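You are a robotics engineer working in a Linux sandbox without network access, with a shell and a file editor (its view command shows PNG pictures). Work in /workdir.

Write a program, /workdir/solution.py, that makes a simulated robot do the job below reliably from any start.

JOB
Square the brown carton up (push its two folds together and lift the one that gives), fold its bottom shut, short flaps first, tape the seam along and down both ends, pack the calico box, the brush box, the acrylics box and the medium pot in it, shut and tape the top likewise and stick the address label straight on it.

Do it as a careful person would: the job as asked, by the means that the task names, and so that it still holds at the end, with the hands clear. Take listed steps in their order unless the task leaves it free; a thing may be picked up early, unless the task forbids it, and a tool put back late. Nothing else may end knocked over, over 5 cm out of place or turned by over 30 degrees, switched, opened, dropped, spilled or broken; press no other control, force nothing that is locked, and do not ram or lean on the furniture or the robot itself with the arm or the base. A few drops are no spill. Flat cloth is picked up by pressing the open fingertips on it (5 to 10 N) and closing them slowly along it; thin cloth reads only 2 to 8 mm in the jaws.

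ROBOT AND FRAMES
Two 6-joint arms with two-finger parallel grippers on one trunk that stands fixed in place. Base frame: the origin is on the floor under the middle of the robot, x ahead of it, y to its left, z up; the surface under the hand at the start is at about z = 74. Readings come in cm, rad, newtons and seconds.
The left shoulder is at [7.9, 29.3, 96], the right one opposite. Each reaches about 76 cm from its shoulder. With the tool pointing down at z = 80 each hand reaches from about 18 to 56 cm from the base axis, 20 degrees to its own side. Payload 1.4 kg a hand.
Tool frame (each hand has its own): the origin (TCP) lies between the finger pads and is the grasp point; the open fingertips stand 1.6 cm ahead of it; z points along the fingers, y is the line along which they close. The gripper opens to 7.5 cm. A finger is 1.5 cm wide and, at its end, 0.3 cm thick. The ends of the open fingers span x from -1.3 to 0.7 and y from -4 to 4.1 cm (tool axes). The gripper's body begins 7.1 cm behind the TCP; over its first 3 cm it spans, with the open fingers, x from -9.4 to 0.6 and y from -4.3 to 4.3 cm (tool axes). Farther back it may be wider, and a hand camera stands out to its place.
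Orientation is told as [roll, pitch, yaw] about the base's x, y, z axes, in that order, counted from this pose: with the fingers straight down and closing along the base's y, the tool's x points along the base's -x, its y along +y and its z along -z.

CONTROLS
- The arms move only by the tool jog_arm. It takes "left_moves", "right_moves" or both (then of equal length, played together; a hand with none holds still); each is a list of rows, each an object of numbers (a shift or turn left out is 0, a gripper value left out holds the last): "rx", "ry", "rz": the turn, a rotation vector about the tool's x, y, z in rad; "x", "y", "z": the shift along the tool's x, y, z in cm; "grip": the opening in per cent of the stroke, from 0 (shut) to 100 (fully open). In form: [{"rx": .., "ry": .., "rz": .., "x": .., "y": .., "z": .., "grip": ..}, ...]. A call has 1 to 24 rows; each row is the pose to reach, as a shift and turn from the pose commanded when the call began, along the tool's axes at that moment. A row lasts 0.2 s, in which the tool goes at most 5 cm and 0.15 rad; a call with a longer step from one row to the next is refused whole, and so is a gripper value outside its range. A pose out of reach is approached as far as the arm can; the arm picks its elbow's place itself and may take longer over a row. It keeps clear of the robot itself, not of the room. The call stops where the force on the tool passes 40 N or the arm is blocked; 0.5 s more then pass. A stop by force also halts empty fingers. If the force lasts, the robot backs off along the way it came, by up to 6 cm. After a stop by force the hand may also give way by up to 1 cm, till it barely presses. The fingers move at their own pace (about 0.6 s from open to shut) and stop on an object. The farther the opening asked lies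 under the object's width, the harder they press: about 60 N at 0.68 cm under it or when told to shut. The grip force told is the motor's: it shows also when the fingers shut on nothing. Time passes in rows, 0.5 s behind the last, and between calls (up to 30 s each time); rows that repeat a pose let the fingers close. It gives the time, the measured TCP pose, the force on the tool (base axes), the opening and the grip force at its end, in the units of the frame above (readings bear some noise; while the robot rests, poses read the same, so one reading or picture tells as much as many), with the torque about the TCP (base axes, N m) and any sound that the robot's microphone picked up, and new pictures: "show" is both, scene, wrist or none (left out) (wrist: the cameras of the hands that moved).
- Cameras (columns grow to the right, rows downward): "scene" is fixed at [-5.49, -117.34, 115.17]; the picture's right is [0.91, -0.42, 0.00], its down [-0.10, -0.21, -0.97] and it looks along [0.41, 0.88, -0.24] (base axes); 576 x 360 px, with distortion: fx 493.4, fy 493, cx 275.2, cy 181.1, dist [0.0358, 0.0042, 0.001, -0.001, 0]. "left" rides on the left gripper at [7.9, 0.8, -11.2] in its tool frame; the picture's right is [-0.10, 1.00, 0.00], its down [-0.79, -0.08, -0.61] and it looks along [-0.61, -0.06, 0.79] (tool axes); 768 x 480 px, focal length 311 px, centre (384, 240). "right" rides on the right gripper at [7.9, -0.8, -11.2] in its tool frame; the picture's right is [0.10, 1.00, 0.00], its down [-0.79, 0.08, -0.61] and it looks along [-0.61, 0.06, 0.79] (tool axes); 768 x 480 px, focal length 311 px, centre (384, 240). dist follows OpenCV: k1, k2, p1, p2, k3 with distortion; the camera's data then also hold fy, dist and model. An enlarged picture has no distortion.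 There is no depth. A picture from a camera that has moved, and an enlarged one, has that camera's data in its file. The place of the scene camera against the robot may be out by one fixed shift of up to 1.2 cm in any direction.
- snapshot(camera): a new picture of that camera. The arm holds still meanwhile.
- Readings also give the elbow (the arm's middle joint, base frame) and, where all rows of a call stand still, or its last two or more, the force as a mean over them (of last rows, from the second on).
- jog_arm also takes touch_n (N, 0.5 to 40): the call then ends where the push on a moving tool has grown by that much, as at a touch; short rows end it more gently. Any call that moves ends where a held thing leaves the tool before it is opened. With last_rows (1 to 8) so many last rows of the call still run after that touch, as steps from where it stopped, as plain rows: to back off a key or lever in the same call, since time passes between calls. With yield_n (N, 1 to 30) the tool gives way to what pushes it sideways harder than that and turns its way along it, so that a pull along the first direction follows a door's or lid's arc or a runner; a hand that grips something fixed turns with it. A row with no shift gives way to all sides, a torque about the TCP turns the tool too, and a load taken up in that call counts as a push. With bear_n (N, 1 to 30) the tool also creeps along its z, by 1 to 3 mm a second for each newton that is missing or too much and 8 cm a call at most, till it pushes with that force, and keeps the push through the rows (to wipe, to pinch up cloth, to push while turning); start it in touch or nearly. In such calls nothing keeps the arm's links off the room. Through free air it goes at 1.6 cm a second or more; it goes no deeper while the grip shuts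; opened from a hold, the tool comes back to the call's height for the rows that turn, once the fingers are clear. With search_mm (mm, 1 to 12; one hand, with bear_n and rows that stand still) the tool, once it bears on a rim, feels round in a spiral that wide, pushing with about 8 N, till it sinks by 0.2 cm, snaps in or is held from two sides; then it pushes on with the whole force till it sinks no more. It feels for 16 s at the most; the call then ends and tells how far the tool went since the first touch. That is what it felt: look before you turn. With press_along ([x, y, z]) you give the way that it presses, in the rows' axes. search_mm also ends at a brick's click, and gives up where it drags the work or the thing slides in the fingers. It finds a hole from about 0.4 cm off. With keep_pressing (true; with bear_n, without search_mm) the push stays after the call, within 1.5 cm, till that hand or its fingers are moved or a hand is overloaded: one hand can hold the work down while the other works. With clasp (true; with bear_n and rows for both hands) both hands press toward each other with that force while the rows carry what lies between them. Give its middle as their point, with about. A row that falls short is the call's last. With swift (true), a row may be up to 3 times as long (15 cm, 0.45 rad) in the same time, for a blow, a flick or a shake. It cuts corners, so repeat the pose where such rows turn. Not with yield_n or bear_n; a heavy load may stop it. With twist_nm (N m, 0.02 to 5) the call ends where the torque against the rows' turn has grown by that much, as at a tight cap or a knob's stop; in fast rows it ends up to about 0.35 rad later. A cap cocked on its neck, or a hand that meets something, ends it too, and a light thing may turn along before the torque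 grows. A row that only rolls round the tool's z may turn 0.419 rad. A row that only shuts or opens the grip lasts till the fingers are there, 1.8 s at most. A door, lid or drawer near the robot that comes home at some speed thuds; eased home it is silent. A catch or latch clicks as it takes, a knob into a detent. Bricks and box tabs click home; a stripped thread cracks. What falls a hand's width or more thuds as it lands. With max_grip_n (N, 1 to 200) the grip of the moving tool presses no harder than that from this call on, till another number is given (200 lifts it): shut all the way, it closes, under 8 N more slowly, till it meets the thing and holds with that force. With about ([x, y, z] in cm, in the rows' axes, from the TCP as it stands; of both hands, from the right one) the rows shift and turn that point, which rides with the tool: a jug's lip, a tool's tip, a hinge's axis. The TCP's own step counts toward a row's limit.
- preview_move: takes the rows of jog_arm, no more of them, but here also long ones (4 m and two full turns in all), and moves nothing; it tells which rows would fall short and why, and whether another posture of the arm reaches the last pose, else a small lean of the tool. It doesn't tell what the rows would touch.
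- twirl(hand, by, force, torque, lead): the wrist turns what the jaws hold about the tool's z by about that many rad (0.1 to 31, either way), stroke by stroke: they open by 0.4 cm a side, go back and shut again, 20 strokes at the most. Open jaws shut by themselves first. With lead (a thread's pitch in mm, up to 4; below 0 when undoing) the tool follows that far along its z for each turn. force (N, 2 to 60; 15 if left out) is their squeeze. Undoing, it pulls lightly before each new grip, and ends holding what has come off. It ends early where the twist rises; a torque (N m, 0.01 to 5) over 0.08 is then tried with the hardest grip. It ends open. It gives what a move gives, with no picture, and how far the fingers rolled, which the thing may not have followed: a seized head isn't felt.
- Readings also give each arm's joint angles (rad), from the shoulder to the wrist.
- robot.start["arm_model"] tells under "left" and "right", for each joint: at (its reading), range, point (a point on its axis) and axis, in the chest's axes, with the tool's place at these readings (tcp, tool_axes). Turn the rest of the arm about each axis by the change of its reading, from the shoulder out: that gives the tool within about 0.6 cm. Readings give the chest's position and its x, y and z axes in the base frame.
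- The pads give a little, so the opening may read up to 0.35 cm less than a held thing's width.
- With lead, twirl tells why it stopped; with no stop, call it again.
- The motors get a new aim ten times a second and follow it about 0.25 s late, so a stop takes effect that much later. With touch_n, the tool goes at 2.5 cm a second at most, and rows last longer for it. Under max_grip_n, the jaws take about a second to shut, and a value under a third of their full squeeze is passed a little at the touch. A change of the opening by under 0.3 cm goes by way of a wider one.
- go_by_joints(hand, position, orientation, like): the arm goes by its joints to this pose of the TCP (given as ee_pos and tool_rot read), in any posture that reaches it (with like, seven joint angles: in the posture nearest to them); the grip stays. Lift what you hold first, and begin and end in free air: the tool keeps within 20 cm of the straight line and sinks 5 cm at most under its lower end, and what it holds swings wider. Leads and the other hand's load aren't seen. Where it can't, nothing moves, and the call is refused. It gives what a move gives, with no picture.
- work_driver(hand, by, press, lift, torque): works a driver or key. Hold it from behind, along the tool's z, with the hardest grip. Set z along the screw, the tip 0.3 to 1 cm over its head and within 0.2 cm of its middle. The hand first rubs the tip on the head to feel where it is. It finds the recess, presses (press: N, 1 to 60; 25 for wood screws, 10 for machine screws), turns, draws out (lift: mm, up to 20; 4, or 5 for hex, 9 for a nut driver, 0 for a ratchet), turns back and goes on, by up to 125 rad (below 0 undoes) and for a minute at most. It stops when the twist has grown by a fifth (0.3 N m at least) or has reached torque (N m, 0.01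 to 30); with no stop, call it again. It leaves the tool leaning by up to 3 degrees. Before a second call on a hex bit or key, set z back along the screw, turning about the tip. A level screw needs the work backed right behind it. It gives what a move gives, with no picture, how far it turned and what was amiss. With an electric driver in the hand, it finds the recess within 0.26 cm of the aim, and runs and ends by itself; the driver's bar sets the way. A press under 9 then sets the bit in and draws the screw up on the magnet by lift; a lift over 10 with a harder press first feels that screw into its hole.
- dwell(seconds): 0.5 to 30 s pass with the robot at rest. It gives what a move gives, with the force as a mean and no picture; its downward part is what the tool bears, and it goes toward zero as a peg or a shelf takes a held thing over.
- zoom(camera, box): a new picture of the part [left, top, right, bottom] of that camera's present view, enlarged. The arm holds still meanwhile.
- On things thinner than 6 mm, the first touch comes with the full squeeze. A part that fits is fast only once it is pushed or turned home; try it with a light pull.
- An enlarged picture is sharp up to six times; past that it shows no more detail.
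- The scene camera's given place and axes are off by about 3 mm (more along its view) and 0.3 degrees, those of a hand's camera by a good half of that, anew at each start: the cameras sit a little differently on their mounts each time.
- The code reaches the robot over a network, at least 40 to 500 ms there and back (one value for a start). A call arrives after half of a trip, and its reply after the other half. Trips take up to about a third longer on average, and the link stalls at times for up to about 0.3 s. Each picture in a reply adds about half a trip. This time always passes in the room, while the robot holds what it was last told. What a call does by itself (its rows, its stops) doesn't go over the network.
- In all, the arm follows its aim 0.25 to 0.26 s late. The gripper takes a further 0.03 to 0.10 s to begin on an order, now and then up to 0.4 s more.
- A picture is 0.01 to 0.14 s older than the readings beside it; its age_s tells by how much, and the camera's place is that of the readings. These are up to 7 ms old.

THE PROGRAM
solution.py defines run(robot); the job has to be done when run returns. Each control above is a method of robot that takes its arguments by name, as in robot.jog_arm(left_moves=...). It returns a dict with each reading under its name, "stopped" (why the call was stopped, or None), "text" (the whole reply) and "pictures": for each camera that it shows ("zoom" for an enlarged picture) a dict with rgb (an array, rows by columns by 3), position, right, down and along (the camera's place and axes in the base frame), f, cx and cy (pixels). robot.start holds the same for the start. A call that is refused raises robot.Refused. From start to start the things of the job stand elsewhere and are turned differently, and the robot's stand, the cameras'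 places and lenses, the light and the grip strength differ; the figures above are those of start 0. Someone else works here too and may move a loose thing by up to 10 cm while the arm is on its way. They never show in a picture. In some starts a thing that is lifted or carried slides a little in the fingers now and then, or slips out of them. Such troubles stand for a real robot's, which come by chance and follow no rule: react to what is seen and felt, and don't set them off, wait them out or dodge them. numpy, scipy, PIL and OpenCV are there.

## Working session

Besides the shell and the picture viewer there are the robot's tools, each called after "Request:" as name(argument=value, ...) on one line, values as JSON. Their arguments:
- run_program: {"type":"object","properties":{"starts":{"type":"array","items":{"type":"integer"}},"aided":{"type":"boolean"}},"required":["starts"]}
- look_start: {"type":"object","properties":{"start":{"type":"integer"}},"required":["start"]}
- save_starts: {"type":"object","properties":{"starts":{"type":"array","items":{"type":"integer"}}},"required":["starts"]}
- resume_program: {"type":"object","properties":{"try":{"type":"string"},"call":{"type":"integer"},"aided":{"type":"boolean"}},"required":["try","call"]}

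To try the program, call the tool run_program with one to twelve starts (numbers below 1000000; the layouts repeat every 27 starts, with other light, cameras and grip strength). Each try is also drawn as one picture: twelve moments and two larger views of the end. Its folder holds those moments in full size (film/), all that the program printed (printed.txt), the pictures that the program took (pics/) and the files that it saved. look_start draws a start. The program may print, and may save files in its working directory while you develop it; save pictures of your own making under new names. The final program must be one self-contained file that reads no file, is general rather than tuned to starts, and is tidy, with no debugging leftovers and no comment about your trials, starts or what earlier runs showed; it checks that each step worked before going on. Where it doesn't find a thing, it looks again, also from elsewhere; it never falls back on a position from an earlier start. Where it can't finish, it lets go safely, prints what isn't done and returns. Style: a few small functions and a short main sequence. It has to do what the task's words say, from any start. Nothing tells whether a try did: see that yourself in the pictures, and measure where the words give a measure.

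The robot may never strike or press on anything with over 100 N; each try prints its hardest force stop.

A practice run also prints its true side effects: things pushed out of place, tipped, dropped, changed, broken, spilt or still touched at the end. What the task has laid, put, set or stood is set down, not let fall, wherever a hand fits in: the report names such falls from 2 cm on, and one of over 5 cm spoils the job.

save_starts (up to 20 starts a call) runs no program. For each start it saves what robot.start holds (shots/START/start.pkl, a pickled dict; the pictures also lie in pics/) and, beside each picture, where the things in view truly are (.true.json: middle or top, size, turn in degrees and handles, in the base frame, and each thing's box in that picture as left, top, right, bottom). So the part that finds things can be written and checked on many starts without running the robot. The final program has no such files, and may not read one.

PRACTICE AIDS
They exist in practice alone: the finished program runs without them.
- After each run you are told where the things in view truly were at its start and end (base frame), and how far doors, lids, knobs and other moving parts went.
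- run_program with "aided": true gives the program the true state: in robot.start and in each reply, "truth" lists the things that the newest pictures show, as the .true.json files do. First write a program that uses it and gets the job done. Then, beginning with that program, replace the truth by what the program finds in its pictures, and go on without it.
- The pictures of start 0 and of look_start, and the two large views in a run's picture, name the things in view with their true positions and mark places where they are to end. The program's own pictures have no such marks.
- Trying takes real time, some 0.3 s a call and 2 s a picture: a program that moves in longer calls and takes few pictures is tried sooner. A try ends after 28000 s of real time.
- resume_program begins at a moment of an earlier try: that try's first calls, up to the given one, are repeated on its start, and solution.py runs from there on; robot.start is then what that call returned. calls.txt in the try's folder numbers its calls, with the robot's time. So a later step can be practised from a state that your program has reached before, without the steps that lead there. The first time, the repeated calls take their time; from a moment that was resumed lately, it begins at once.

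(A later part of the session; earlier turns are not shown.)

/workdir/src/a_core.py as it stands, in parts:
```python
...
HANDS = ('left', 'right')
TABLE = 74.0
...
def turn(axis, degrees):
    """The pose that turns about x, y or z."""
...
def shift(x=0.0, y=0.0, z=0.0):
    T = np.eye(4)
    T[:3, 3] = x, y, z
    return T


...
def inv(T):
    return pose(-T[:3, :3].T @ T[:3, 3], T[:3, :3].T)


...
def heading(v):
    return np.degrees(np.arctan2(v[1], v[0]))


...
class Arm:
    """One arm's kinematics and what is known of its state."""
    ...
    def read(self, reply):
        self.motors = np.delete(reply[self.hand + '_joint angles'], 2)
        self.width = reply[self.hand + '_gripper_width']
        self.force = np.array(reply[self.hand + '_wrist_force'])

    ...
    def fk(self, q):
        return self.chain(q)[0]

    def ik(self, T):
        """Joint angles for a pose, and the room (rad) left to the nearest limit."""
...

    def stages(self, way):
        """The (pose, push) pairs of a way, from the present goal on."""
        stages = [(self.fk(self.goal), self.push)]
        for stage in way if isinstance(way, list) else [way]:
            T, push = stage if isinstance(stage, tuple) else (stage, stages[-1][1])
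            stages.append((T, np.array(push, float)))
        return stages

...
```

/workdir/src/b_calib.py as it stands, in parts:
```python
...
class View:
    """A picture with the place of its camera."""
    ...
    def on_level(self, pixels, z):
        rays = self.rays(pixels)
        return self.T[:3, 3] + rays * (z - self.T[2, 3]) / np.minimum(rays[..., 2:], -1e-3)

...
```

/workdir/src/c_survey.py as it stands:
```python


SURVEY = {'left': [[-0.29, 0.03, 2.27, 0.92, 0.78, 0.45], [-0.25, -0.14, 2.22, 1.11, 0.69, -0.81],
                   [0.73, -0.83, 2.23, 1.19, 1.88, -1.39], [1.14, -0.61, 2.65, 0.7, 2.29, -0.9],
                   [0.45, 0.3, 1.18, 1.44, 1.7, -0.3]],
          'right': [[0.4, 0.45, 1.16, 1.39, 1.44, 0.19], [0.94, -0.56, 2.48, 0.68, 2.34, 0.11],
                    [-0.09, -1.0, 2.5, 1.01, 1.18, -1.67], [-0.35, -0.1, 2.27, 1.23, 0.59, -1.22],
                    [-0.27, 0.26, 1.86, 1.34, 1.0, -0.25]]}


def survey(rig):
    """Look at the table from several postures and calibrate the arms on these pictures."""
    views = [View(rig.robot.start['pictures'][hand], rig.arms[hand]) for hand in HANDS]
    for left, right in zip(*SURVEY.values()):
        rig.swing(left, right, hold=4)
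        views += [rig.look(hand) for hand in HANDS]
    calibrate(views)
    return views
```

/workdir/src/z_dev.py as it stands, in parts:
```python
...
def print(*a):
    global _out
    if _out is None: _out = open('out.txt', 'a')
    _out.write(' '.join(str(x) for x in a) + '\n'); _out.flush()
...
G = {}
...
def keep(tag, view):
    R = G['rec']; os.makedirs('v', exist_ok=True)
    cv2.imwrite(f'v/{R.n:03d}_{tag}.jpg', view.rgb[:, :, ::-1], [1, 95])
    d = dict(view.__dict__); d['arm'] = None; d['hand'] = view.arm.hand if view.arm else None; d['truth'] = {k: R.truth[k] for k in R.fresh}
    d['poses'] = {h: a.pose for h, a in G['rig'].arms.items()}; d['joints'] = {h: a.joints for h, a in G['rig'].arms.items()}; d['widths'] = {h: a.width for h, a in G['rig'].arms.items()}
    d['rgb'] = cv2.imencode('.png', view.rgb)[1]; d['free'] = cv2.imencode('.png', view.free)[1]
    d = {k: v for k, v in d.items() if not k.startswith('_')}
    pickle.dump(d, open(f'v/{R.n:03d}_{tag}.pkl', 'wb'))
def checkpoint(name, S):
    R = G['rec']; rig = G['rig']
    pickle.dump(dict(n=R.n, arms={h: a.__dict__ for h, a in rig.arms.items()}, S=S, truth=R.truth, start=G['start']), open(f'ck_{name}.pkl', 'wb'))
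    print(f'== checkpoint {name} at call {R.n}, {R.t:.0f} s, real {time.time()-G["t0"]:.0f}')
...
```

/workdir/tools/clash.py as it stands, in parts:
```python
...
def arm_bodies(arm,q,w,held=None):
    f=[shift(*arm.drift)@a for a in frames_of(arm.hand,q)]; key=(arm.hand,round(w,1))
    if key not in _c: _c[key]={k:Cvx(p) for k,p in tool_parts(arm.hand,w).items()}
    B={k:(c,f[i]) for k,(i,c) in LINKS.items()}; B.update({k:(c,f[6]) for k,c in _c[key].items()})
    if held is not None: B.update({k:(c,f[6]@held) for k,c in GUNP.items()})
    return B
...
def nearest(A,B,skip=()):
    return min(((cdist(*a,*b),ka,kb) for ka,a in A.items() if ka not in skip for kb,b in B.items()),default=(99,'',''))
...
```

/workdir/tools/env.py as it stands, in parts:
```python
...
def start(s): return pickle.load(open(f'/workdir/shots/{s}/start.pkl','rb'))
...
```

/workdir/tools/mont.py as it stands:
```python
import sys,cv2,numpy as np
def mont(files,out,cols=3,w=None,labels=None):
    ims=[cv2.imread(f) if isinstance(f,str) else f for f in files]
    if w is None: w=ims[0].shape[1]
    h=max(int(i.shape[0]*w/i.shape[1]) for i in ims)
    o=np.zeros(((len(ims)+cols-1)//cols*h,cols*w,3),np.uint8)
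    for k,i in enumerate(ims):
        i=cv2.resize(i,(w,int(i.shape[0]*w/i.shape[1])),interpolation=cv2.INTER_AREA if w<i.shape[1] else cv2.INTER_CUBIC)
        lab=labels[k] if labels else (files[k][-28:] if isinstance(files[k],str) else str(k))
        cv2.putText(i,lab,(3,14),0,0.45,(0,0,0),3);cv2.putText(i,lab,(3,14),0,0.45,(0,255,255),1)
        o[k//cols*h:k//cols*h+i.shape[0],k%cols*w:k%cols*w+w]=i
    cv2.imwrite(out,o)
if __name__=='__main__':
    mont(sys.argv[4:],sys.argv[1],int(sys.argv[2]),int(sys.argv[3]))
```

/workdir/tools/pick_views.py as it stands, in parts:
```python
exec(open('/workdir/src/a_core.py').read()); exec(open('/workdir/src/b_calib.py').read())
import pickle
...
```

```bash
cd /workdir && python3 - <<'EOF'
s=open('src/a_core.py').read()
s=s.replace('''    def stages(self, way):''','''    def vantage(self, target, distance, slope=85):
        """The posture in which the camera sees a point from a distance, as near to that slope as it can."""
        facing = shift(*target) @ turn('z', heading(target - self.base))
        sight = self.camera @ turn('x', 20) @ turn('z', -90) @ shift(z=distance)
        options = [(*self.ik(facing @ turn('y', 90 + dip) @ turn('z', roll) @ inv(sight)), abs(dip - slope))
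                   for dip in range(20, 95, 5) for roll in (0, 45, -45, 90, -90)]
        return max(options, key=lambda option: 300 * min(option[1], 0.08) - option[2])[0]

    def stages(self, way):''')
open('src/a_core.py','w').write(s)
s=open('src/c_survey.py').read()
s=s.replace('''

def survey(rig):''','''
OVERVIEW = {'left': [[40, 22, TABLE], [45, 4, TABLE]], 'right': [[50, -24, TABLE], [60, -52, TABLE]]}


def survey(rig):''').replace(''']]}

OVERVIEW''',''']]}
OVERVIEW''')
s=s.replace('''    for left, right in zip(*SURVEY.values()):''','''    postures = [SURVEY[hand] + [rig.arms[hand].vantage(point, 42) for point in OVERVIEW[hand]] for hand in HANDS]
    for left, right in zip(*postures):''')
open('src/c_survey.py','w').write(s)
EOF
python3 -c "
exec(open('tools/env.py').read())
exec(open('tools/body.py').read());exec(open('tools/clash.py').read())
st=start(0); A={h:Arm(h,st) for h in HANDS}
Q={h:[SURVEY[h][-1]]+[A[h].vantage(p,42) for p in OVERVIEW[h]] for h in HANDS}
for h in HANDS:
  for q in Q[h]:
    a=A[h]; v=View(st['pictures'][h],a); v.T=a.fk(q)@a.camera
    print(h,np.round(q,2).tolist(),v.T[:3,3],v.on_level([[384,0],[384,190],[0,100],[768,100]],74)[:,:2].round().tolist())
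for k in(0,1):
  for s in np.linspace(0,1,5): print(nearest(*[arm_bodies(A[h],np.array(Q[h][k])*(1-s)+s*Q[h][k+1],7.5) for h in HANDS]))
"
cat > exp/e42.py <<'EOF'
def experiment(rig,S):
    for i,v in enumerate(survey(rig)): keep(f'sv{i:02d}',v)
    checkpoint('cal',S); print(G['rec'].truth.get('red tape gun'))
EOF
./mk exp/e42.py
```

```text
left [0.45, 0.3, 1.18, 1.44, 1.7, -0.3] [ 30.81  23.58 114.91] [[42.0, 25.0], [59.0, 6.0], [16.0, -9.0], [104.0, 60.0]]
left [0.68, 0.14, 1.59, 1.4, 1.92, -1.0] [ 32.9   23.67 115.36] [[43.0, 35.0], [38.0, 14.0], [2.0, 34.0], [100.0, 12.0]]
left [0.94, 0.41, 1.28, 1.32, 1.95, -1.1] [ 35.96  10.03 114.57] [[52.0, 15.0], [41.0, -3.0], [15.0, 27.0], [106.0, -32.0]]
right [-0.27, 0.26, 1.86, 1.34, 1.0, -0.25] [ 22.52 -34.86 104.24] [[18.0, -12.0], [38.0, -14.0], [24.0, -42.0], [63.0, 291.0]]
right [-0.22, 0.46, 1.18, 1.45, 1.22, 1.3] [ 42.77 -24.99 115.36] [[48.0, -11.0], [51.0, -32.0], [10.0, -27.0], [109.0, -12.0]]
right [-0.69, 0.69, 0.91, 1.3, 1.17, 1.36] [ 46.7  -46.58 113.47] [[65.0, -40.0], [57.0, -60.0], [28.0, -36.0], [142.0, -80.0]]
(np.float64(24.792699576599876), 'upper', 'upper')
(np.float64(24.84556514951071), 'upper', 'upper')
(np.float64(24.970831228071436), 'upper', 'upper')
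(np.float64(25.1654748672068), 'upper', 'upper')
(np.float64(23.502389892487333), 'j5', 'upper')
(np.float64(23.502389892487333), 'j5', 'upper')
(np.float64(21.600044172480846), 'j5', 'upper')
(np.float64(19.68361560853508), 'j5', 'upper')
(np.float64(17.75572498679694), 'j5', 'upper')
(np.float64(15.818273676919478), 'j5', 'upper')
05:33:59
```

Request:
run_program(starts=[0,1,4,6,10,14,17,19,21,26], aided=true)

```text
start 0: the program ran to its end; ended at 28 s after 21 calls; force stops 0; side effects: none; picture: runs/059_start0/film.png
truly, at the start (base frame, cm): brown carton middle [52.0, -15.9, 74.2], turned -97.0 degrees; calico box middle [40.8, 2.0, 75.8], turned 14.0 degrees; brown carton inside top [47.8, -15.3, 81.8], turned -97.0 degrees; brush box middle [42.7, 11.3, 75.0], turned 22.0 degrees; acrylics box middle [30.5, 20.4, 75.7], turned 176.0 degrees; medium pot middle [58.1, 25.1, 75.9], turned -75.0 degrees; address label middle [61.5, 11.3, 81.5], turned -99.0 degrees; brown carton front bottom flap middle [43.4, -14.8, 74.2], turned to 0.0 degrees (shut 90.0, open 0.0); brown carton back bottom flap middle [41.5, -29.6, 75.1], turned to 0.0 degrees (shut 90.0, open 0.0); brown carton left bottom flap middle [44.3, -11.3, 74.8], turned to 0.0 degrees (shut 90.0, open 0.0); brown carton right bottom flap middle [41.5, -33.2, 74.4], turned to -0.0 degrees (shut 90.0, open 0.0); brown carton back wall middle [50.1, -30.7, 75.1], turned to 178.0 degrees (shut 90.0, open 0.0); brown carton left wall middle [52.5, -12.4, 74.8], turned to 2.0 degrees (shut 90.0, open 0.0); brown carton right wall middle [49.7, -34.2, 74.4], turned to 2.0 degrees (shut 90.0, open 0.0); brown carton front top flap middle [60.6, -17.0, 74.2], turned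 to 0.0 degrees (shut 90.0, open 0.0); brown carton back top flap middle [58.7, -31.8, 75.1], turned to 0.0 degrees (shut 90.0, open 0.0)
truly, at the end (base frame, cm): brown carton middle [52.0, -15.9, 74.2], turned -97.0 degrees; calico box middle [40.8, 2.0, 75.8], turned 14.0 degrees; brown carton inside top [47.8, -15.3, 81.8], turned -97.0 degrees; brush box middle [42.7, 11.3, 75.0], turned 22.0 degrees; acrylics box middle [30.5, 20.4, 75.7], turned 176.0 degrees; medium pot middle [58.1, 25.1, 75.9], turned -75.0 degrees; address label middle [61.5, 11.3, 81.5], turned -99.0 degrees; brown carton left bottom flap middle [44.3, -11.3, 74.8], turned to 0.0 degrees (shut 90.0, open 0.0); red tape gun middle [66.1, -48.5, 76.9], turned 3.0 degrees; brown carton front bottom flap middle [43.4, -14.8, 74.2], turned to 0.0 degrees (shut 90.0, open 0.0); brown carton right wall middle [49.7, -34.2, 74.4], turned to 2.0 degrees (shut 90.0, open 0.0); brown carton right top flap middle [57.8, -35.3, 74.4], turned to -0.0 degrees (shut 90.0, open 0.0); brown carton left wall middle [52.5, -12.4, 74.8], turned to 2.0 degrees (shut 90.0, open 0.0); brown carton right bottom flap middle [41.5, -33.2, 74.4], turned to -0.0 degrees (shut 90.0, open 0.0); brown carton back wall middle [50.1, -30.7, 75.1], turned to 178.0 degrees (shut 90.0, open 0.0); brown carton back top flap middle [58.7, -31.8, 75.1], turned to 0.0 degrees (shut 90.0, open 0.0)
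truly, parts that move: brown carton front bottom flap turns from 90 (shut) to 0 (open) degrees: 0 at the start, 0 to 0 on the way, 0 at the end; brown carton back bottom flap turns from 90 (shut) to 0 (open) degrees: 0 at the start, 0 to 0 on the way, 0 at the end; brown carton left bottom flap turns from 90 (shut) to 0 (open) degrees: 0 at the start, 0 to 0 on the way, 0 at the end; brown carton right bottom flap turns from 90 (shut) to 0 (open) degrees: -0 at the start, -0 to -0 on the way, -0 at the end; brown carton back wall turns from 90 (shut) to 0 (open) degrees: 178 at the start, 178 to 178 on the way, 178 at the end; brown carton left wall turns from 90 (shut) to 0 (open) degrees: 2 at the start, 2 to 2 on the way, 2 at the end; brown carton right wall turns from 90 (shut) to 0 (open) degrees: 2 at the start, 2 to 2 on the way, 2 at the end; brown carton front top flap turns from 90 (shut) to 0 (open) degrees: 0 at the start, 0 to 0 on the way, 0 at the end

start 1: the program ran to its end; ended at 29 s after 21 calls; force stops 0; side effects: none; picture: runs/059_start1/film.png
truly, at the start (base frame, cm): brown carton middle [52.3, -15.9, 74.2], turned -78.0 degrees; calico box middle [35.0, -1.7, 75.8], turned 29.0 degrees; brown carton inside top [48.1, -16.8, 81.8], turned -78.0 degrees; brush box middle [35.4, 5.4, 75.0], turned 13.0 degrees; acrylics box middle [26.8, 19.9, 75.7], turned -138.0 degrees; medium pot middle [38.7, 26.0, 75.9], turned -125.0 degrees; address label middle [45.8, 15.9, 81.5], turned -57.0 degrees; brown carton left bottom flap middle [43.5, -14.2, 74.8], turned to 0.0 degrees (shut 90.0, open 0.0); brown carton front bottom flap middle [43.8, -17.7, 74.2], turned to 0.0 degrees (shut 90.0, open 0.0); brown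 carton left wall middle [51.5, -12.5, 74.8], turned to 2.0 degrees (shut 90.0, open 0.0); brown carton back bottom flap middle [47.0, -32.4, 75.1], turned to 0.0 degrees (shut 90.0, open 0.0); label feeder middle [49.0, 17.9, 77.7], turned -57.0 degrees; brown carton left top flap middle [59.6, -10.8, 74.8], turned to 0.0 degrees (shut 90.0, open 0.0); brown carton right bottom flap middle [48.1, -35.7, 74.4], turned to -0.0 degrees (shut 90.0, open 0.0); brown carton front top flap middle [60.7, -14.1, 74.2], turned to 0.0 degrees (shut 90.0, open 0.0); brown carton back wall middle [55.4, -30.6, 75.1], turned to 178.0 degrees (shut 90.0, open 0.0)
truly, at the end (base frame, cm): brown carton middle [52.3, -15.9, 74.2], turned -78.0 degrees; calico box middle [35.0, -1.7, 75.8], turned 29.0 degrees; brown carton inside top [48.1, -16.8, 81.8], turned -78.0 degrees; brush box middle [35.4, 5.4, 75.0], turned 13.0 degrees; acrylics box middle [26.8, 19.9, 75.7], turned -138.0 degrees; medium pot middle [38.7, 26.0, 75.9], turned -125.0 degrees; address label middle [45.8, 15.9, 81.5], turned -57.0 degrees; red tape gun middle [59.7, -54.4, 76.9], turned 16.0 degrees; label feeder middle [49.0, 17.9, 77.7], turned -57.0 degrees; brown carton right bottom flap middle [48.1, -35.7, 74.4], turned to -0.0 degrees (shut 90.0, open 0.0); brown carton left bottom flap middle [43.5, -14.2, 74.8], turned to 0.0 degrees (shut 90.0, open 0.0); brown carton back bottom flap middle [47.0, -32.4, 75.1], turned to 0.0 degrees (shut 90.0, open 0.0); brown carton right wall middle [56.2, -34.0, 74.4], turned to 2.0 degrees (shut 90.0, open 0.0); brown carton left wall middle [51.5, -12.5, 74.8], turned to 2.0 degrees (shut 90.0, open 0.0); brown carton front bottom flap middle [43.8,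 -17.7, 74.2], turned to 0.0 degrees (shut 90.0, open 0.0); brown carton back wall middle [55.4, -30.6, 75.1], turned to 178.0 degrees (shut 90.0, open 0.0)
truly, parts that move: brown carton left bottom flap turns from 90 (shut) to 0 (open) degrees: 0 at the start, 0 to 0 on the way, 0 at the end; brown carton front bottom flap turns from 90 (shut) to 0 (open) degrees: 0 at the start, 0 to 0 on the way, 0 at the end; brown carton left wall turns from 90 (shut) to 0 (open) degrees: 2 at the start, 2 to 2 on the way, 2 at the end; brown carton back bottom flap turns from 90 (shut) to 0 (open) degrees: 0 at the start, 0 to 0 on the way, 0 at the end; brown carton left top flap turns from 90 (shut) to 0 (open) degrees: 0 at the start, 0 to 0 on the way, 0 at the end; brown carton right bottom flap turns from 90 (shut) to 0 (open) degrees: -0 at the start, -0 to -0 on the way, -0 at the end; brown carton front top flap turns from 90 (shut) to 0 (open) degrees: 0 at the start, 0 to 0 on the way, 0 at the end; brown carton back wall turns from 90 (shut) to 0 (open) degrees: 178 at the start, 178 to 178 on the way, 178 at the end

start 4: the program ran to its end; ended at 33 s after 21 calls; force stops 0; side effects: pot brush was pushed out of place; pot brush was pushed out of place; picture: runs/059_start4/film.png
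truly, at the start (base frame, cm): calico box middle [42.9, -4.7, 75.8], turned 13.0 degrees; brown carton inside top [47.6, -22.2, 81.8], turned -84.0 degrees; brush box middle [41.3, 4.4, 75.0], turned 34.0 degrees; acrylics box middle [39.2, 19.9, 75.7], turned 48.0 degrees; medium pot middle [54.2, 11.6, 75.9], turned -47.0 degrees; address label middle [61.1, 2.8, 81.5], turned -57.0 degrees; used flat brush middle [25.1, 47.0, 84.6], turned -45.0 degrees; used round brush middle [24.1, 46.7, 84.1], turned -45.0 degrees; used filbert brush middle [25.2, 48.2, 83.6], turned -45.0 degrees; brown brush pot middle [23.3, 48.8, 80.2], turned -45.0 degrees; brown carton left bottom flap middle [43.2, -19.2, 74.8], turned to 0.0 degrees (shut 90.0, open 0.0); brown carton front bottom flap middle [43.2, -22.7, 74.2], turned to 0.0 degrees (shut 90.0, open 0.0); brown carton left wall middle [51.4, -18.3, 74.8], turned to 2.0 degrees (shut 90.0, open 0.0); brown carton back bottom flap middle [44.9, -37.6, 75.1], turned to 0.0 degrees (shut 90.0, open 0.0); brown carton left top flap middle [59.6, -17.4, 74.8], turned to 0.0 degrees (shut 90.0, open 0.0); brown carton right bottom flap middle [45.7, -41.1, 74.4], turned to -0.0 degrees (shut 90.0, open 0.0)
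truly, at the end (base frame, cm): brown carton middle [51.8, -21.8, 74.2], turned -84.0 degrees; calico box middle [42.9, -4.7, 75.8], turned 13.0 degrees; brown carton inside top [47.6, -22.2, 81.8], turned -84.0 degrees; brush box middle [41.3, 4.4, 75.0], turned 34.0 degrees; acrylics box middle [39.2, 19.9, 75.7], turned 48.0 degrees; medium pot middle [54.2, 11.6, 75.9], turned -47.0 degrees; address label middle [61.1, 2.8, 81.5], turned -57.0 degrees; brown carton right bottom flap middle [45.7, -41.1, 74.4], turned to -0.0 degrees (shut 90.0, open 0.0); brown carton right wall middle [53.9, -40.2, 74.4], turned to 2.0 degrees (shut 90.0, open 0.0); brown carton back bottom flap middle [44.9, -37.6, 75.1], turned to 0.0 degrees (shut 90.0, open 0.0); brown carton back wall middle [53.5, -36.7, 75.1], turned to 178.0 degrees (shut 90.0, open 0.0); brown carton right top flap middle [62.1, -39.2, 74.4], turned to -0.0 degrees (shut 90.0, open 0.0); red tape gun middle [68.7, -63.1, 76.9], turned 12.0 degrees; brown carton back top flap middle [62.1, -35.7, 75.1], turned to 0.0 degrees (shut 90.0, open 0.0); brown carton left bottom flap middle [43.2, -19.2, 74.8], turned to 0.0 degrees (shut 90.0, open 0.0); label feeder middle [64.3, 4.8, 77.7], turned -57.0 degrees
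truly, parts that move: brown carton left bottom flap turns from 90 (shut) to 0 (open) degrees: 0 at the start, 0 to 0 on the way, 0 at the end; brown carton front bottom flap turns from 90 (shut) to 0 (open) degrees: 0 at the start, 0 to 0 on the way, 0 at the end; brown carton left wall turns from 90 (shut) to 0 (open) degrees: 2 at the start, 2 to 2 on the way, 2 at the end; brown carton back bottom flap turns from 90 (shut) to 0 (open) degrees: 0 at the start, 0 to 0 on the way, 0 at the end; brown carton left top flap turns from 90 (shut) to 0 (open) degrees: 0 at the start, 0 to 0 on the way, 0 at the end; brown carton right bottom flap turns from 90 (shut) to 0 (open) degrees: -0 at the start, -0 to -0 on the way, -0 at the end; brown carton front top flap turns from 90 (shut) to 0 (open) degrees: 0 at the start, 0 to 0 on the way, 0 at the end; brown carton back wall turns from 90 (shut) to 0 (open) degrees: 178 at the start, 178 to 178 on the way, 178 at the end

start 6: the program ran to its end; ended at 31 s after 21 calls; force stops 0; side effects: none; picture: runs/059_start6/film.png
truly, at the start (base frame, cm): brown carton middle [54.5, -20.2, 74.2], turned -84.0 degrees; calico box middle [46.1, -2.7, 75.8], turned 11.0 degrees; brown carton inside top [50.3, -20.7, 81.8], turned -84.0 degrees; brush box middle [45.2, 1.6, 75.0], turned 8.0 degrees; acrylics box middle [37.4, 19.0, 75.7], turned 53.0 degrees; medium pot middle [41.9, 12.9, 75.9], turned -42.0 degrees; address label middle [58.1, 16.0, 81.5], turned -54.0 degrees; used round brush middle [27.6, 50.2, 84.1], turned -45.0 degrees; used flat brush middle [28.6, 50.6, 84.6], turned -45.0 degrees; used filbert brush middle [28.8, 51.8, 83.6], turned -45.0 degrees; brown brush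 pot middle [26.9, 52.3, 80.2], turned -45.0 degrees; brown carton left bottom flap middle [45.9, -17.7, 74.8], turned to 0.0 degrees (shut 90.0, open 0.0); brown carton front bottom flap middle [45.9, -21.2, 74.2], turned to 0.0 degrees (shut 90.0, open 0.0); brown carton left wall middle [54.1, -16.7, 74.8], turned to 2.0 degrees (shut 90.0, open 0.0); brown carton back bottom flap middle [47.6, -36.1, 75.1], turned to 0.0 degrees (shut 90.0, open 0.0); brown carton right bottom flap middle [48.4, -39.5, 74.4], turned to -0.0 degrees (shut 90.0, open 0.0)
truly, at the end (base frame, cm): brown carton middle [54.5, -20.2, 74.2], turned -84.0 degrees; calico box middle [46.1, -2.7, 75.8], turned 11.0 degrees; brown carton inside top [50.3, -20.7, 81.8], turned -84.0 degrees; brush box middle [45.2, 1.6, 75.0], turned 8.0 degrees; acrylics box middle [37.4, 19.0, 75.7], turned 53.0 degrees; medium pot middle [41.9, 12.9, 75.9], turned -42.0 degrees; address label middle [58.1, 16.0, 81.5], turned -54.0 degrees; brown carton right bottom flap middle [48.4, -39.5, 74.4], turned to -0.0 degrees (shut 90.0, open 0.0); brown carton back bottom flap middle [47.6, -36.1, 75.1], turned to 0.0 degrees (shut 90.0, open 0.0); brown carton right wall middle [56.6, -38.6, 74.4], turned to 2.0 degrees (shut 90.0, open 0.0); brown carton back wall middle [56.2, -35.1, 75.1], turned to 178.0 degrees (shut 90.0, open 0.0); brown carton right top flap middle [64.8, -37.7, 74.4], turned to -0.0 degrees (shut 90.0, open 0.0); red tape gun middle [72.3, -55.5, 76.9], turned 18.0 degrees; brown carton left bottom flap middle [45.9, -17.7, 74.8], turned to 0.0 degrees (shut 90.0, open 0.0); brown carton back top flap middle [64.8, -34.2, 75.1], turned to 0.0 degrees (shut 90.0, open 0.0); label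 feeder middle [61.2, 18.3, 77.7], turned -54.0 degrees
truly, parts that move: brown carton left bottom flap turns from 90 (shut) to 0 (open) degrees: 0 at the start, 0 to 0 on the way, 0 at the end; brown carton front bottom flap turns from 90 (shut) to 0 (open) degrees: 0 at the start, 0 to 0 on the way, 0 at the end; brown carton left wall turns from 90 (shut) to 0 (open) degrees: 2 at the start, 2 to 2 on the way, 2 at the end; brown carton back bottom flap turns from 90 (shut) to 0 (open) degrees: 0 at the start, 0 to 0 on the way, 0 at the end; brown carton right bottom flap turns from 90 (shut) to 0 (open) degrees: -0 at the start, -0 to -0 on the way, -0 at the end; brown carton left top flap turns from 90 (shut) to 0 (open) degrees: 0 at the start, 0 to 0 on the way, 0 at the end; brown carton front top flap turns from 90 (shut) to 0 (open) degrees: 0 at the start, 0 to 0 on the way, 0 at the end; brown carton back wall turns from 90 (shut) to 0 (open) degrees: 178 at the start, 178 to 178 on the way, 178 at the end

start 10: the program ran to its end; ended at 38 s after 21 calls; force stops 0; side effects: none; picture: runs/059_start10/film.png
truly, at the start (base frame, cm): brown carton middle [49.7, -22.2, 74.2], turned -78.0 degrees; calico box middle [43.6, -5.1, 75.8], turned 3.0 degrees; brown carton inside top [45.6, -23.0, 81.8], turned -78.0 degrees; brush box middle [44.4, 0.4, 75.0], turned 13.0 degrees; acrylics box middle [33.1, 7.5, 75.7], turned 5.0 degrees; medium pot middle [53.3, 13.7, 75.9], turned 61.0 degrees; address label middle [60.4, 4.8, 81.5], turned -70.0 degrees; brown carton left bottom flap middle [41.0, -20.4, 74.8], turned to 0.0 degrees (shut 90.0, open 0.0); brown carton front bottom flap middle [41.3, -23.9, 74.2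], turned to 0.0 degrees (shut 90.0, open 0.0); brown carton left wall middle [49.0, -18.7, 74.8], turned to 2.0 degrees (shut 90.0, open 0.0); brown carton back bottom flap middle [44.3, -38.6, 75.1], turned to 0.0 degrees (shut 90.0, open 0.0); brown carton right bottom flap middle [45.4, -42.0, 74.4], turned to -0.0 degrees (shut 90.0, open 0.0); brown carton left top flap middle [57.1, -17.1, 74.8], turned to 0.0 degrees (shut 90.0, open 0.0); brown carton back wall middle [52.7, -36.9, 75.1], turned to 178.0 degrees (shut 90.0, open 0.0); brown carton front top flap middle [58.2, -20.4, 74.2], turned to 0.0 degrees (shut 90.0, open 0.0); label feeder middle [64.0, 6.1, 77.7], turned -70.0 degrees
truly, at the end (base frame, cm): brown carton middle [49.7, -22.2, 74.2], turned -78.0 degrees; calico box middle [43.6, -5.1, 75.8], turned 3.0 degrees; brown carton inside top [45.6, -23.0, 81.8], turned -78.0 degrees; brush box middle [44.4, 0.4, 75.0], turned 13.0 degrees; acrylics box middle [33.1, 7.5, 75.7], turned 5.0 degrees; medium pot middle [53.3, 13.7, 75.9], turned 61.0 degrees; address label middle [60.4, 4.8, 81.5], turned -70.0 degrees; brown carton right bottom flap middle [45.4, -42.0, 74.4], turned to -0.0 degrees (shut 90.0, open 0.0); brown carton right wall middle [53.5, -40.3, 74.4], turned to 2.0 degrees (shut 90.0, open 0.0); brown carton back bottom flap middle [44.3, -38.6, 75.1], turned to 0.0 degrees (shut 90.0, open 0.0); brown carton back wall middle [52.7, -36.9, 75.1], turned to 178.0 degrees (shut 90.0, open 0.0); brown carton right top flap middle [61.5, -38.6, 74.4], turned to -0.0 degrees (shut 90.0, open 0.0); brown carton back top flap middle [61.2, -35.1, 75.1], turned to 0.0 degrees (shut 90.0, open 0.0); red tape gun middle [70.9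, -60.9, 76.9], turned 31.0 degrees; label feeder middle [64.0, 6.1, 77.7], turned -70.0 degrees; brown carton left bottom flap middle [41.0, -20.4, 74.8], turned to 0.0 degrees (shut 90.0, open 0.0)
truly, parts that move: brown carton left bottom flap turns from 90 (shut) to 0 (open) degrees: 0 at the start, 0 to 0 on the way, 0 at the end; brown carton front bottom flap turns from 90 (shut) to 0 (open) degrees: 0 at the start, 0 to 0 on the way, 0 at the end; brown carton left wall turns from 90 (shut) to 0 (open) degrees: 2 at the start, 2 to 2 on the way, 2 at the end; brown carton back bottom flap turns from 90 (shut) to 0 (open) degrees: 0 at the start, 0 to 0 on the way, 0 at the end; brown carton right bottom flap turns from 90 (shut) to 0 (open) degrees: -0 at the start, -0 to -0 on the way, -0 at the end; brown carton left top flap turns from 90 (shut) to 0 (open) degrees: 0 at the start, 0 to 0 on the way, 0 at the end; brown carton back wall turns from 90 (shut) to 0 (open) degrees: 178 at the start, 178 to 178 on the way, 178 at the end; brown carton front top flap turns from 90 (shut) to 0 (open) degrees: 0 at the start, 0 to 0 on the way, 0 at the end

start 14: the program ran to its end; ended at 33 s after 21 calls; force stops 0; side effects: none; picture: runs/059_start14/film.png
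truly, at the start (base frame, cm): brown carton middle [49.8, -10.3, 74.2], turned -69.0 degrees; calico box middle [33.9, 1.6, 75.8], turned 24.0 degrees; brown carton inside top [45.9, -11.8, 81.8], turned -69.0 degrees; brush box middle [37.5, 8.3, 75.0], turned 28.0 degrees; acrylics box middle [31.0, 19.8, 75.7], turned 64.0 degrees; medium pot middle [39.6, 27.0, 75.9], turned 97.0 degrees; address label middle [53.5, 16.1, 81.5], turned -94.0 degrees; brown carton left bottom flap middle [40.9, -10.0, 74.8], turned to 0.0 degrees (shut 90.0, open 0.0); brown carton front bottom flap middle [41.8, -13.4, 74.2], turned to 0.0 degrees (shut 90.0, open 0.0); label feeder middle [57.3, 15.8, 77.7], turned -94.0 degrees; brown carton left wall middle [48.6, -7.0, 74.8], turned to 2.0 degrees (shut 90.0, open 0.0); brown carton back bottom flap middle [47.1, -27.4, 75.1], turned to 0.0 degrees (shut 90.0, open 0.0); brown carton left top flap middle [56.3, -4.1, 74.8], turned to 0.0 degrees (shut 90.0, open 0.0); brown carton right bottom flap middle [48.8, -30.6, 74.4], turned to -0.0 degrees (shut 90.0, open 0.0); brown carton front top flap middle [57.9, -7.2, 74.2], turned to 0.0 degrees (shut 90.0, open 0.0); brown carton back wall middle [55.2, -24.3, 75.1], turned to 178.0 degrees (shut 90.0, open 0.0)
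truly, at the end (base frame, cm): brown carton middle [49.8, -10.3, 74.2], turned -69.0 degrees; calico box middle [33.9, 1.6, 75.8], turned 24.0 degrees; brown carton inside top [45.9, -11.8, 81.8], turned -69.0 degrees; brush box middle [37.5, 8.3, 75.0], turned 28.0 degrees; acrylics box middle [31.0, 19.8, 75.7], turned 64.0 degrees; medium pot middle [39.6, 27.0, 75.9], turned 97.0 degrees; address label middle [53.5, 16.1, 81.5], turned -94.0 degrees; red tape gun middle [64.7, -54.4, 76.9], turned 38.0 degrees; brown carton left bottom flap middle [40.9, -10.0, 74.8], turned to 0.0 degrees (shut 90.0, open 0.0); brown carton left wall middle [48.6, -7.0, 74.8], turned to 2.0 degrees (shut 90.0, open 0.0); brown carton front bottom flap middle [41.8, -13.4, 74.2], turned to 0.0 degrees (shut 90.0, open 0.0); label feeder middle [57.3, 15.8, 77.7], turned -94.0 degrees; brown carton left top flap middle [56.3, -4.1, 74.8], turned to 0.0 degrees (shut 90.0, open 0.0); brown carton right bottom flap middle [48.8, -30.6, 74.4], turned to -0.0 degrees (shut 90.0, open 0.0); brown carton front top flap middle [57.9, -7.2, 74.2], turned to 0.0 degrees (shut 90.0, open 0.0); brown carton back bottom flap middle [47.1, -27.4, 75.1], turned to 0.0 degrees (shut 90.0, open 0.0)
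truly, parts that move: brown carton left bottom flap turns from 90 (shut) to 0 (open) degrees: 0 at the start, 0 to 0 on the way, 0 at the end; brown carton front bottom flap turns from 90 (shut) to 0 (open) degrees: 0 at the start, 0 to 0 on the way, 0 at the end; brown carton left wall turns from 90 (shut) to 0 (open) degrees: 2 at the start, 2 to 2 on the way, 2 at the end; brown carton back bottom flap turns from 90 (shut) to 0 (open) degrees: 0 at the start, 0 to 0 on the way, 0 at the end; brown carton left top flap turns from 90 (shut) to 0 (open) degrees: 0 at the start, 0 to 0 on the way, 0 at the end; brown carton right bottom flap turns from 90 (shut) to 0 (open) degrees: -0 at the start, -0 to -0 on the way, -0 at the end; brown carton front top flap turns from 90 (shut) to 0 (open) degrees: 0 at the start, 0 to 0 on the way, 0 at the end; brown carton back wall turns from 90 (shut) to 0 (open) degrees: 178 at the start, 178 to 178 on the way, 178 at the end

start 17: the program ran to its end; ended at 31 s after 21 calls; force stops 0; side effects: none; picture: runs/059_start17/film.png
truly, at the start (base frame, cm): brown carton middle [54.6, -19.2, 74.2], turned -100.0 degrees; calico box middle [44.2, -0.8, 75.8], turned 20.0 degrees; brown carton inside top [50.4, -18.5, 81.8], turned -100.0 degrees; brush box middle [47.8, 18.0, 75.0], turned -136.0 degrees; acrylics box middle [33.1, 17.6, 75.7], turned 159.0 degrees; medium pot middle [43.1, 28.3, 75.9], turned -4.0 degrees; address label middle [55.4, 9.8, 81.5], turned -60.0 degrees; used round brush middle [24.1, 53.8, 84.1], turned -45.0 degrees; used flat brush middle [25.1, 54.1, 84.6], turned -45.0 degrees; used filbert brush middle [25.2, 55.3, 83.6], turned -45.0 degrees; brown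 brush pot middle [23.3, 55.9, 80.2], turned -45.0 degrees; brown carton front bottom flap middle [46.1, -17.7, 74.2], turned to 0.0 degrees (shut 90.0, open 0.0); brown carton left bottom flap middle [47.1, -14.3, 74.8], turned to 0.0 degrees (shut 90.0, open 0.0); brown carton back bottom flap middle [43.4, -32.5, 75.1], turned to 0.0 degrees (shut 90.0, open 0.0); brown carton right bottom flap middle [43.1, -36.0, 74.4], turned to -0.0 degrees (shut 90.0, open 0.0); brown carton left wall middle [55.2, -15.8, 74.8], turned to 2.0 degrees (shut 90.0, open 0.0)
truly, at the end (base frame, cm): brown carton middle [54.6, -19.2, 74.2], turned -100.0 degrees; calico box middle [44.2, -0.8, 75.8], turned 20.0 degrees; brown carton inside top [50.4, -18.5, 81.8], turned -100.0 degrees; brush box middle [47.8, 18.0, 75.0], turned -136.0 degrees; acrylics box middle [33.1, 17.6, 75.7], turned 159.0 degrees; medium pot middle [43.1, 28.3, 75.9], turned -4.0 degrees; address label middle [55.4, 9.8, 81.5], turned -60.0 degrees; brown carton right wall middle [51.3, -37.5, 74.4], turned to 2.0 degrees (shut 90.0, open 0.0); brown carton right top flap middle [59.4, -38.9, 74.4], turned to -0.0 degrees (shut 90.0, open 0.0); brown carton back wall middle [51.9, -34.0, 75.1], turned to 178.0 degrees (shut 90.0, open 0.0); brown carton right bottom flap middle [43.1, -36.0, 74.4], turned to -0.0 degrees (shut 90.0, open 0.0); red tape gun middle [69.8, -54.1, 76.9], turned 20.0 degrees; brown carton back top flap middle [60.4, -35.5, 75.1], turned to 0.0 degrees (shut 90.0, open 0.0); brown carton back bottom flap middle [43.4, -32.5, 75.1], turned to 0.0 degrees (shut 90.0, open 0.0); label feeder middle [58.7, 11.7, 77.7], turned -60.0 degrees; brown carton left bottom flap middle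 [47.1, -14.3, 74.8], turned to 0.0 degrees (shut 90.0, open 0.0)
truly, parts that move: brown carton front bottom flap turns from 90 (shut) to 0 (open) degrees: 0 at the start, 0 to 0 on the way, 0 at the end; brown carton left bottom flap turns from 90 (shut) to 0 (open) degrees: 0 at the start, 0 to 0 on the way, 0 at the end; brown carton back bottom flap turns from 90 (shut) to 0 (open) degrees: 0 at the start, 0 to 0 on the way, 0 at the end; brown carton right bottom flap turns from 90 (shut) to 0 (open) degrees: -0 at the start, -0 to -0 on the way, -0 at the end; brown carton left wall turns from 90 (shut) to 0 (open) degrees: 2 at the start, 2 to 2 on the way, 2 at the end; brown carton back wall turns from 90 (shut) to 0 (open) degrees: 178 at the start, 178 to 178 on the way, 178 at the end; brown carton left top flap turns from 90 (shut) to 0 (open) degrees: 0 at the start, 0 to 0 on the way, 0 at the end; brown carton right wall turns from 90 (shut) to 0 (open) degrees: 2 at the start, 2 to 2 on the way, 2 at the end

start 19: the program ran to its end; ended at 37 s after 21 calls; force stops 0; side effects: none; picture: runs/059_start19/film.png
truly, at the start (base frame, cm): brown carton middle [35.5, -20.7, 74.2], turned -131.0 degrees; calico box middle [46.7, -3.1, 75.8], turned -16.0 degrees; brown carton inside top [32.3, -17.9, 81.8], turned -131.0 degrees; brush box middle [43.9, 5.3, 75.0], turned -22.0 degrees; acrylics box middle [46.5, 22.8, 75.7], turned 96.0 degrees; medium pot middle [57.5, 8.2, 75.9], turned -144.0 degrees; address label middle [65.8, -2.6, 81.5], turned -140.0 degrees; brown carton back wall middle [25.7, -32.0, 75.1], turned to 178.0 degrees (shut 90.0, open 0.0); brown carton left wall middle [37.8, -18.0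, 74.8], turned to 2.0 degrees (shut 90.0, open 0.0); brown carton front bottom flap middle [28.9, -15.0, 74.2], turned to 0.0 degrees (shut 90.0, open 0.0); brown carton back bottom flap middle [19.1, -26.4, 75.1], turned to 0.0 degrees (shut 90.0, open 0.0); brown carton left bottom flap middle [31.5, -12.6, 74.8], turned to 0.0 degrees (shut 90.0, open 0.0); brown carton front top flap middle [42.0, -26.3, 74.2], turned to 0.0 degrees (shut 90.0, open 0.0); brown carton back top flap middle [32.2, -37.6, 75.1], turned to 0.0 degrees (shut 90.0, open 0.0); brown carton left top flap middle [44.0, -23.4, 74.8], turned to 0.0 degrees (shut 90.0, open 0.0); carton leaflet middle [59.5, -41.6, 87.3], turned -119.0 degrees
truly, at the end (base frame, cm): brown carton middle [35.5, -20.7, 74.2], turned -131.0 degrees; calico box middle [46.7, -3.1, 75.8], turned -16.0 degrees; brown carton inside top [32.3, -17.9, 81.8], turned -131.0 degrees; brush box middle [43.9, 5.3, 75.0], turned -22.0 degrees; acrylics box middle [46.5, 22.8, 75.7], turned 96.0 degrees; medium pot middle [57.5, 8.2, 75.9], turned -144.0 degrees; address label middle [65.8, -2.6, 81.5], turned -140.0 degrees; carton leaflet middle [59.5, -41.6, 87.3], turned -119.0 degrees; brown carton left bottom flap middle [31.5, -12.6, 74.8], turned to 0.0 degrees (shut 90.0, open 0.0); brown carton front bottom flap middle [28.9, -15.0, 74.2], turned to 0.0 degrees (shut 90.0, open 0.0); brown carton left wall middle [37.8, -18.0, 74.8], turned to 2.0 degrees (shut 90.0, open 0.0); brown carton back top flap middle [32.2, -37.6, 75.1], turned to 0.0 degrees (shut 90.0, open 0.0); red tape gun middle [20.9, -52.3, 76.9], turned -24.0 degrees; brown carton left top flap middle [44.0, -23.4, 74.8], turned to 0.0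 degrees (shut 90.0, open 0.0); brown carton front top flap middle [42.0, -26.3, 74.2], turned to 0.0 degrees (shut 90.0, open 0.0); brown carton back wall middle [25.7, -32.0, 75.1], turned to 178.0 degrees (shut 90.0, open 0.0)
truly, parts that move: brown carton back wall turns from 90 (shut) to 0 (open) degrees: 178 at the start, 178 to 178 on the way, 178 at the end; brown carton left wall turns from 90 (shut) to 0 (open) degrees: 2 at the start, 2 to 2 on the way, 2 at the end; brown carton front bottom flap turns from 90 (shut) to 0 (open) degrees: 0 at the start, 0 to 0 on the way, 0 at the end; brown carton back bottom flap turns from 90 (shut) to 0 (open) degrees: 0 at the start, 0 to 0 on the way, 0 at the end; brown carton left bottom flap turns from 90 (shut) to 0 (open) degrees: 0 at the start, 0 to 0 on the way, 0 at the end; brown carton front top flap turns from 90 (shut) to 0 (open) degrees: 0 at the start, 0 to 0 on the way, 0 at the end; brown carton back top flap turns from 90 (shut) to 0 (open) degrees: 0 at the start, 0 to 0 on the way, 0 at the end; brown carton left top flap turns from 90 (shut) to 0 (open) degrees: 0 at the start, 0 to 0 on the way, 0 at the end

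start 21: the program ran to its end; ended at 28 s after 21 calls; force stops 0; side effects: none; picture: runs/059_start21/film.png
truly, at the start (base frame, cm): brown carton middle [55.7, -25.7, 74.2], turned -101.0 degrees; calico box middle [48.5, -4.5, 75.8], turned 14.0 degrees; brown carton inside top [51.6, -24.9, 81.8], turned -101.0 degrees; brush box middle [38.9, -0.8, 75.0], turned 51.0 degrees; acrylics box middle [40.0, 19.8, 75.7], turned 151.0 degrees; medium pot middle [49.1, 13.1, 75.9], turned 107.0 degrees; address label middle [58.5, 6.9, 81.5], turned -76.0 degrees; used flat brush middle [25.1, 47.0, 84.6], turned -45.0 degrees; used round brush middle [24.1, 46.7, 84.1], turned -45.0 degrees; used filbert brush middle [25.2, 48.2, 83.6], turned -45.0 degrees; brown brush pot middle [23.3, 48.8, 80.2], turned -45.0 degrees; brown carton front bottom flap middle [47.2, -24.0, 74.2], turned to 0.0 degrees (shut 90.0, open 0.0); brown carton left bottom flap middle [48.3, -20.6, 74.8], turned to 0.0 degrees (shut 90.0, open 0.0); brown carton back bottom flap middle [44.3, -38.7, 75.1], turned to 0.0 degrees (shut 90.0, open 0.0); brown carton right bottom flap middle [44.0, -42.2, 74.4], turned to -0.0 degrees (shut 90.0, open 0.0); brown carton left wall middle [56.4, -22.2, 74.8], turned to 2.0 degrees (shut 90.0, open 0.0)
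truly, at the end (base frame, cm): brown carton middle [55.7, -25.7, 74.2], turned -101.0 degrees; calico box middle [48.5, -4.5, 75.8], turned 14.0 degrees; brown carton inside top [51.6, -24.9, 81.8], turned -101.0 degrees; brush box middle [38.9, -0.8, 75.0], turned 51.0 degrees; acrylics box middle [40.0, 19.8, 75.7], turned 151.0 degrees; medium pot middle [49.1, 13.1, 75.9], turned 107.0 degrees; address label middle [58.5, 6.9, 81.5], turned -76.0 degrees; brown carton right wall middle [52.1, -43.9, 74.4], turned to 2.0 degrees (shut 90.0, open 0.0); brown carton back wall middle [52.8, -40.4, 75.1], turned to 178.0 degrees (shut 90.0, open 0.0); brown carton right bottom flap middle [44.0, -42.2, 74.4], turned to -0.0 degrees (shut 90.0, open 0.0); brown carton right top flap middle [60.2, -45.4, 74.4], turned to -0.0 degrees (shut 90.0, open 0.0); brown carton back bottom flap middle [44.3, -38.7, 75.1], turned to 0.0 degrees (shut 90.0, open 0.0); brown carton back top flap middle [61.3, -42.1, 75.1], turned to 0.0 degrees (shut 90.0, open 0.0); red tape gun middle [67.0, -60.3, 76.9], turned 14.0 degrees; label feeder middle [62.1, 7.8, 77.7], turned -76.0 degrees; brown carton left bottom flap middle [48.3, -20.6, 74.8], turned to 0.0 degrees (shut 90.0, open 0.0)
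truly, parts that move: brown carton front bottom flap turns from 90 (shut) to 0 (open) degrees: 0 at the start, 0 to 0 on the way, 0 at the end; brown carton left bottom flap turns from 90 (shut) to 0 (open) degrees: 0 at the start, 0 to 0 on the way, 0 at the end; brown carton back bottom flap turns from 90 (shut) to 0 (open) degrees: 0 at the start, 0 to 0 on the way, 0 at the end; brown carton right bottom flap turns from 90 (shut) to 0 (open) degrees: -0 at the start, -0 to -0 on the way, -0 at the end; brown carton left wall turns from 90 (shut) to 0 (open) degrees: 2 at the start, 2 to 2 on the way, 2 at the end; brown carton left top flap turns from 90 (shut) to 0 (open) degrees: 0 at the start, 0 to 0 on the way, 0 at the end; brown carton back wall turns from 90 (shut) to 0 (open) degrees: 178 at the start, 178 to 178 on the way, 178 at the end; brown carton right wall turns from 90 (shut) to 0 (open) degrees: 2 at the start, 2 to 2 on the way, 2 at the end

start 26: the program ran to its end; ended at 29 s after 21 calls; force stops 0; side effects: none; picture: runs/059_start26/film.png
truly, at the start (base frame, cm): brown carton middle [48.0, -17.3, 74.2], turned -54.0 degrees; calico box middle [38.7, -0.8, 75.8], turned 17.0 degrees; brown carton inside top [44.6, -19.8, 81.8], turned -54.0 degrees; brush box middle [38.7, 5.1, 75.0], turned 21.0 degrees; acrylics box middle [33.1, 14.8, 75.7], turned -136.0 degrees; medium pot middle [46.2, 24.3, 75.9], turned 169.0 degrees; address label middle [55.4, 9.8, 81.5], turned -59.0 degrees; used flat brush middle [21.6, 50.6, 84.6], turned -45.0 degrees; used round brush middle [20.6, 50.2, 84.1], turned -45.0 degrees; used filbert brush middle [21.7, 51.8, 83.6], turned -45.0 degrees; brown carton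 left bottom flap middle [39.2, -19.3, 74.8], turned to 0.0 degrees (shut 90.0, open 0.0); brown carton front bottom flap middle [41.0, -22.4, 74.2], turned to 0.0 degrees (shut 90.0, open 0.0); brown brush pot middle [19.8, 52.3, 80.2], turned -45.0 degrees; brown carton left wall middle [45.9, -14.5, 74.8], turned to 2.0 degrees (shut 90.0, open 0.0); brown carton left top flap middle [52.6, -9.7, 74.8], turned to 0.0 degrees (shut 90.0, open 0.0); brown carton front top flap middle [55.0, -12.3, 74.2], turned to 0.0 degrees (shut 90.0, open 0.0)
truly, at the end (base frame, cm): brown carton middle [48.0, -17.3, 74.2], turned -54.0 degrees; calico box middle [38.7, -0.8, 75.8], turned 17.0 degrees; brown carton inside top [44.6, -19.8, 81.8], turned -54.0 degrees; brush box middle [38.7, 5.1, 75.0], turned 21.0 degrees; acrylics box middle [33.1, 14.8, 75.7], turned -136.0 degrees; medium pot middle [46.2, 24.3, 75.9], turned 169.0 degrees; address label middle [55.4, 9.8, 81.5], turned -59.0 degrees; red tape gun middle [61.0, -54.7, 76.9], turned 15.0 degrees; brown carton back bottom flap middle [49.7, -34.5, 75.1], turned to 0.0 degrees (shut 90.0, open 0.0); label feeder middle [58.7, 11.7, 77.7], turned -59.0 degrees; brown carton left wall middle [45.9, -14.5, 74.8], turned to 2.0 degrees (shut 90.0, open 0.0); brown carton left top flap middle [52.6, -9.7, 74.8], turned to 0.0 degrees (shut 90.0, open 0.0); brown carton back wall middle [56.7, -29.5, 75.1], turned to 178.0 degrees (shut 90.0, open 0.0); brown carton left bottom flap middle [39.2, -19.3, 74.8], turned to 0.0 degrees (shut 90.0, open 0.0); brown carton front top flap middle [55.0, -12.3, 74.2], turned to 0.0 degrees (shut 90.0, open 0.0); brown carton front bottom flap middle [41.0, -22.4, 74.2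], turned to 0.0 degrees (shut 90.0, open 0.0)
truly, parts that move: brown carton left bottom flap turns from 90 (shut) to 0 (open) degrees: 0 at the start, 0 to 0 on the way, 0 at the end; brown carton front bottom flap turns from 90 (shut) to 0 (open) degrees: 0 at the start, 0 to 0 on the way, 0 at the end; brown carton left wall turns from 90 (shut) to 0 (open) degrees: 2 at the start, 2 to 2 on the way, 2 at the end; brown carton left top flap turns from 90 (shut) to 0 (open) degrees: 0 at the start, 0 to 0 on the way, 0 at the end; brown carton front top flap turns from 90 (shut) to 0 (open) degrees: 0 at the start, 0 to 0 on the way, 0 at the end; brown carton back bottom flap turns from 90 (shut) to 0 (open) degrees: 0 at the start, 0 to 0 on the way, 0 at the end; brown carton back wall turns from 90 (shut) to 0 (open) degrees: 178 at the start, 178 to 178 on the way, 178 at the end; brown carton back top flap turns from 90 (shut) to 0 (open) degrees: 0 at the start, 0 to 0 on the way, 0 at the end
```

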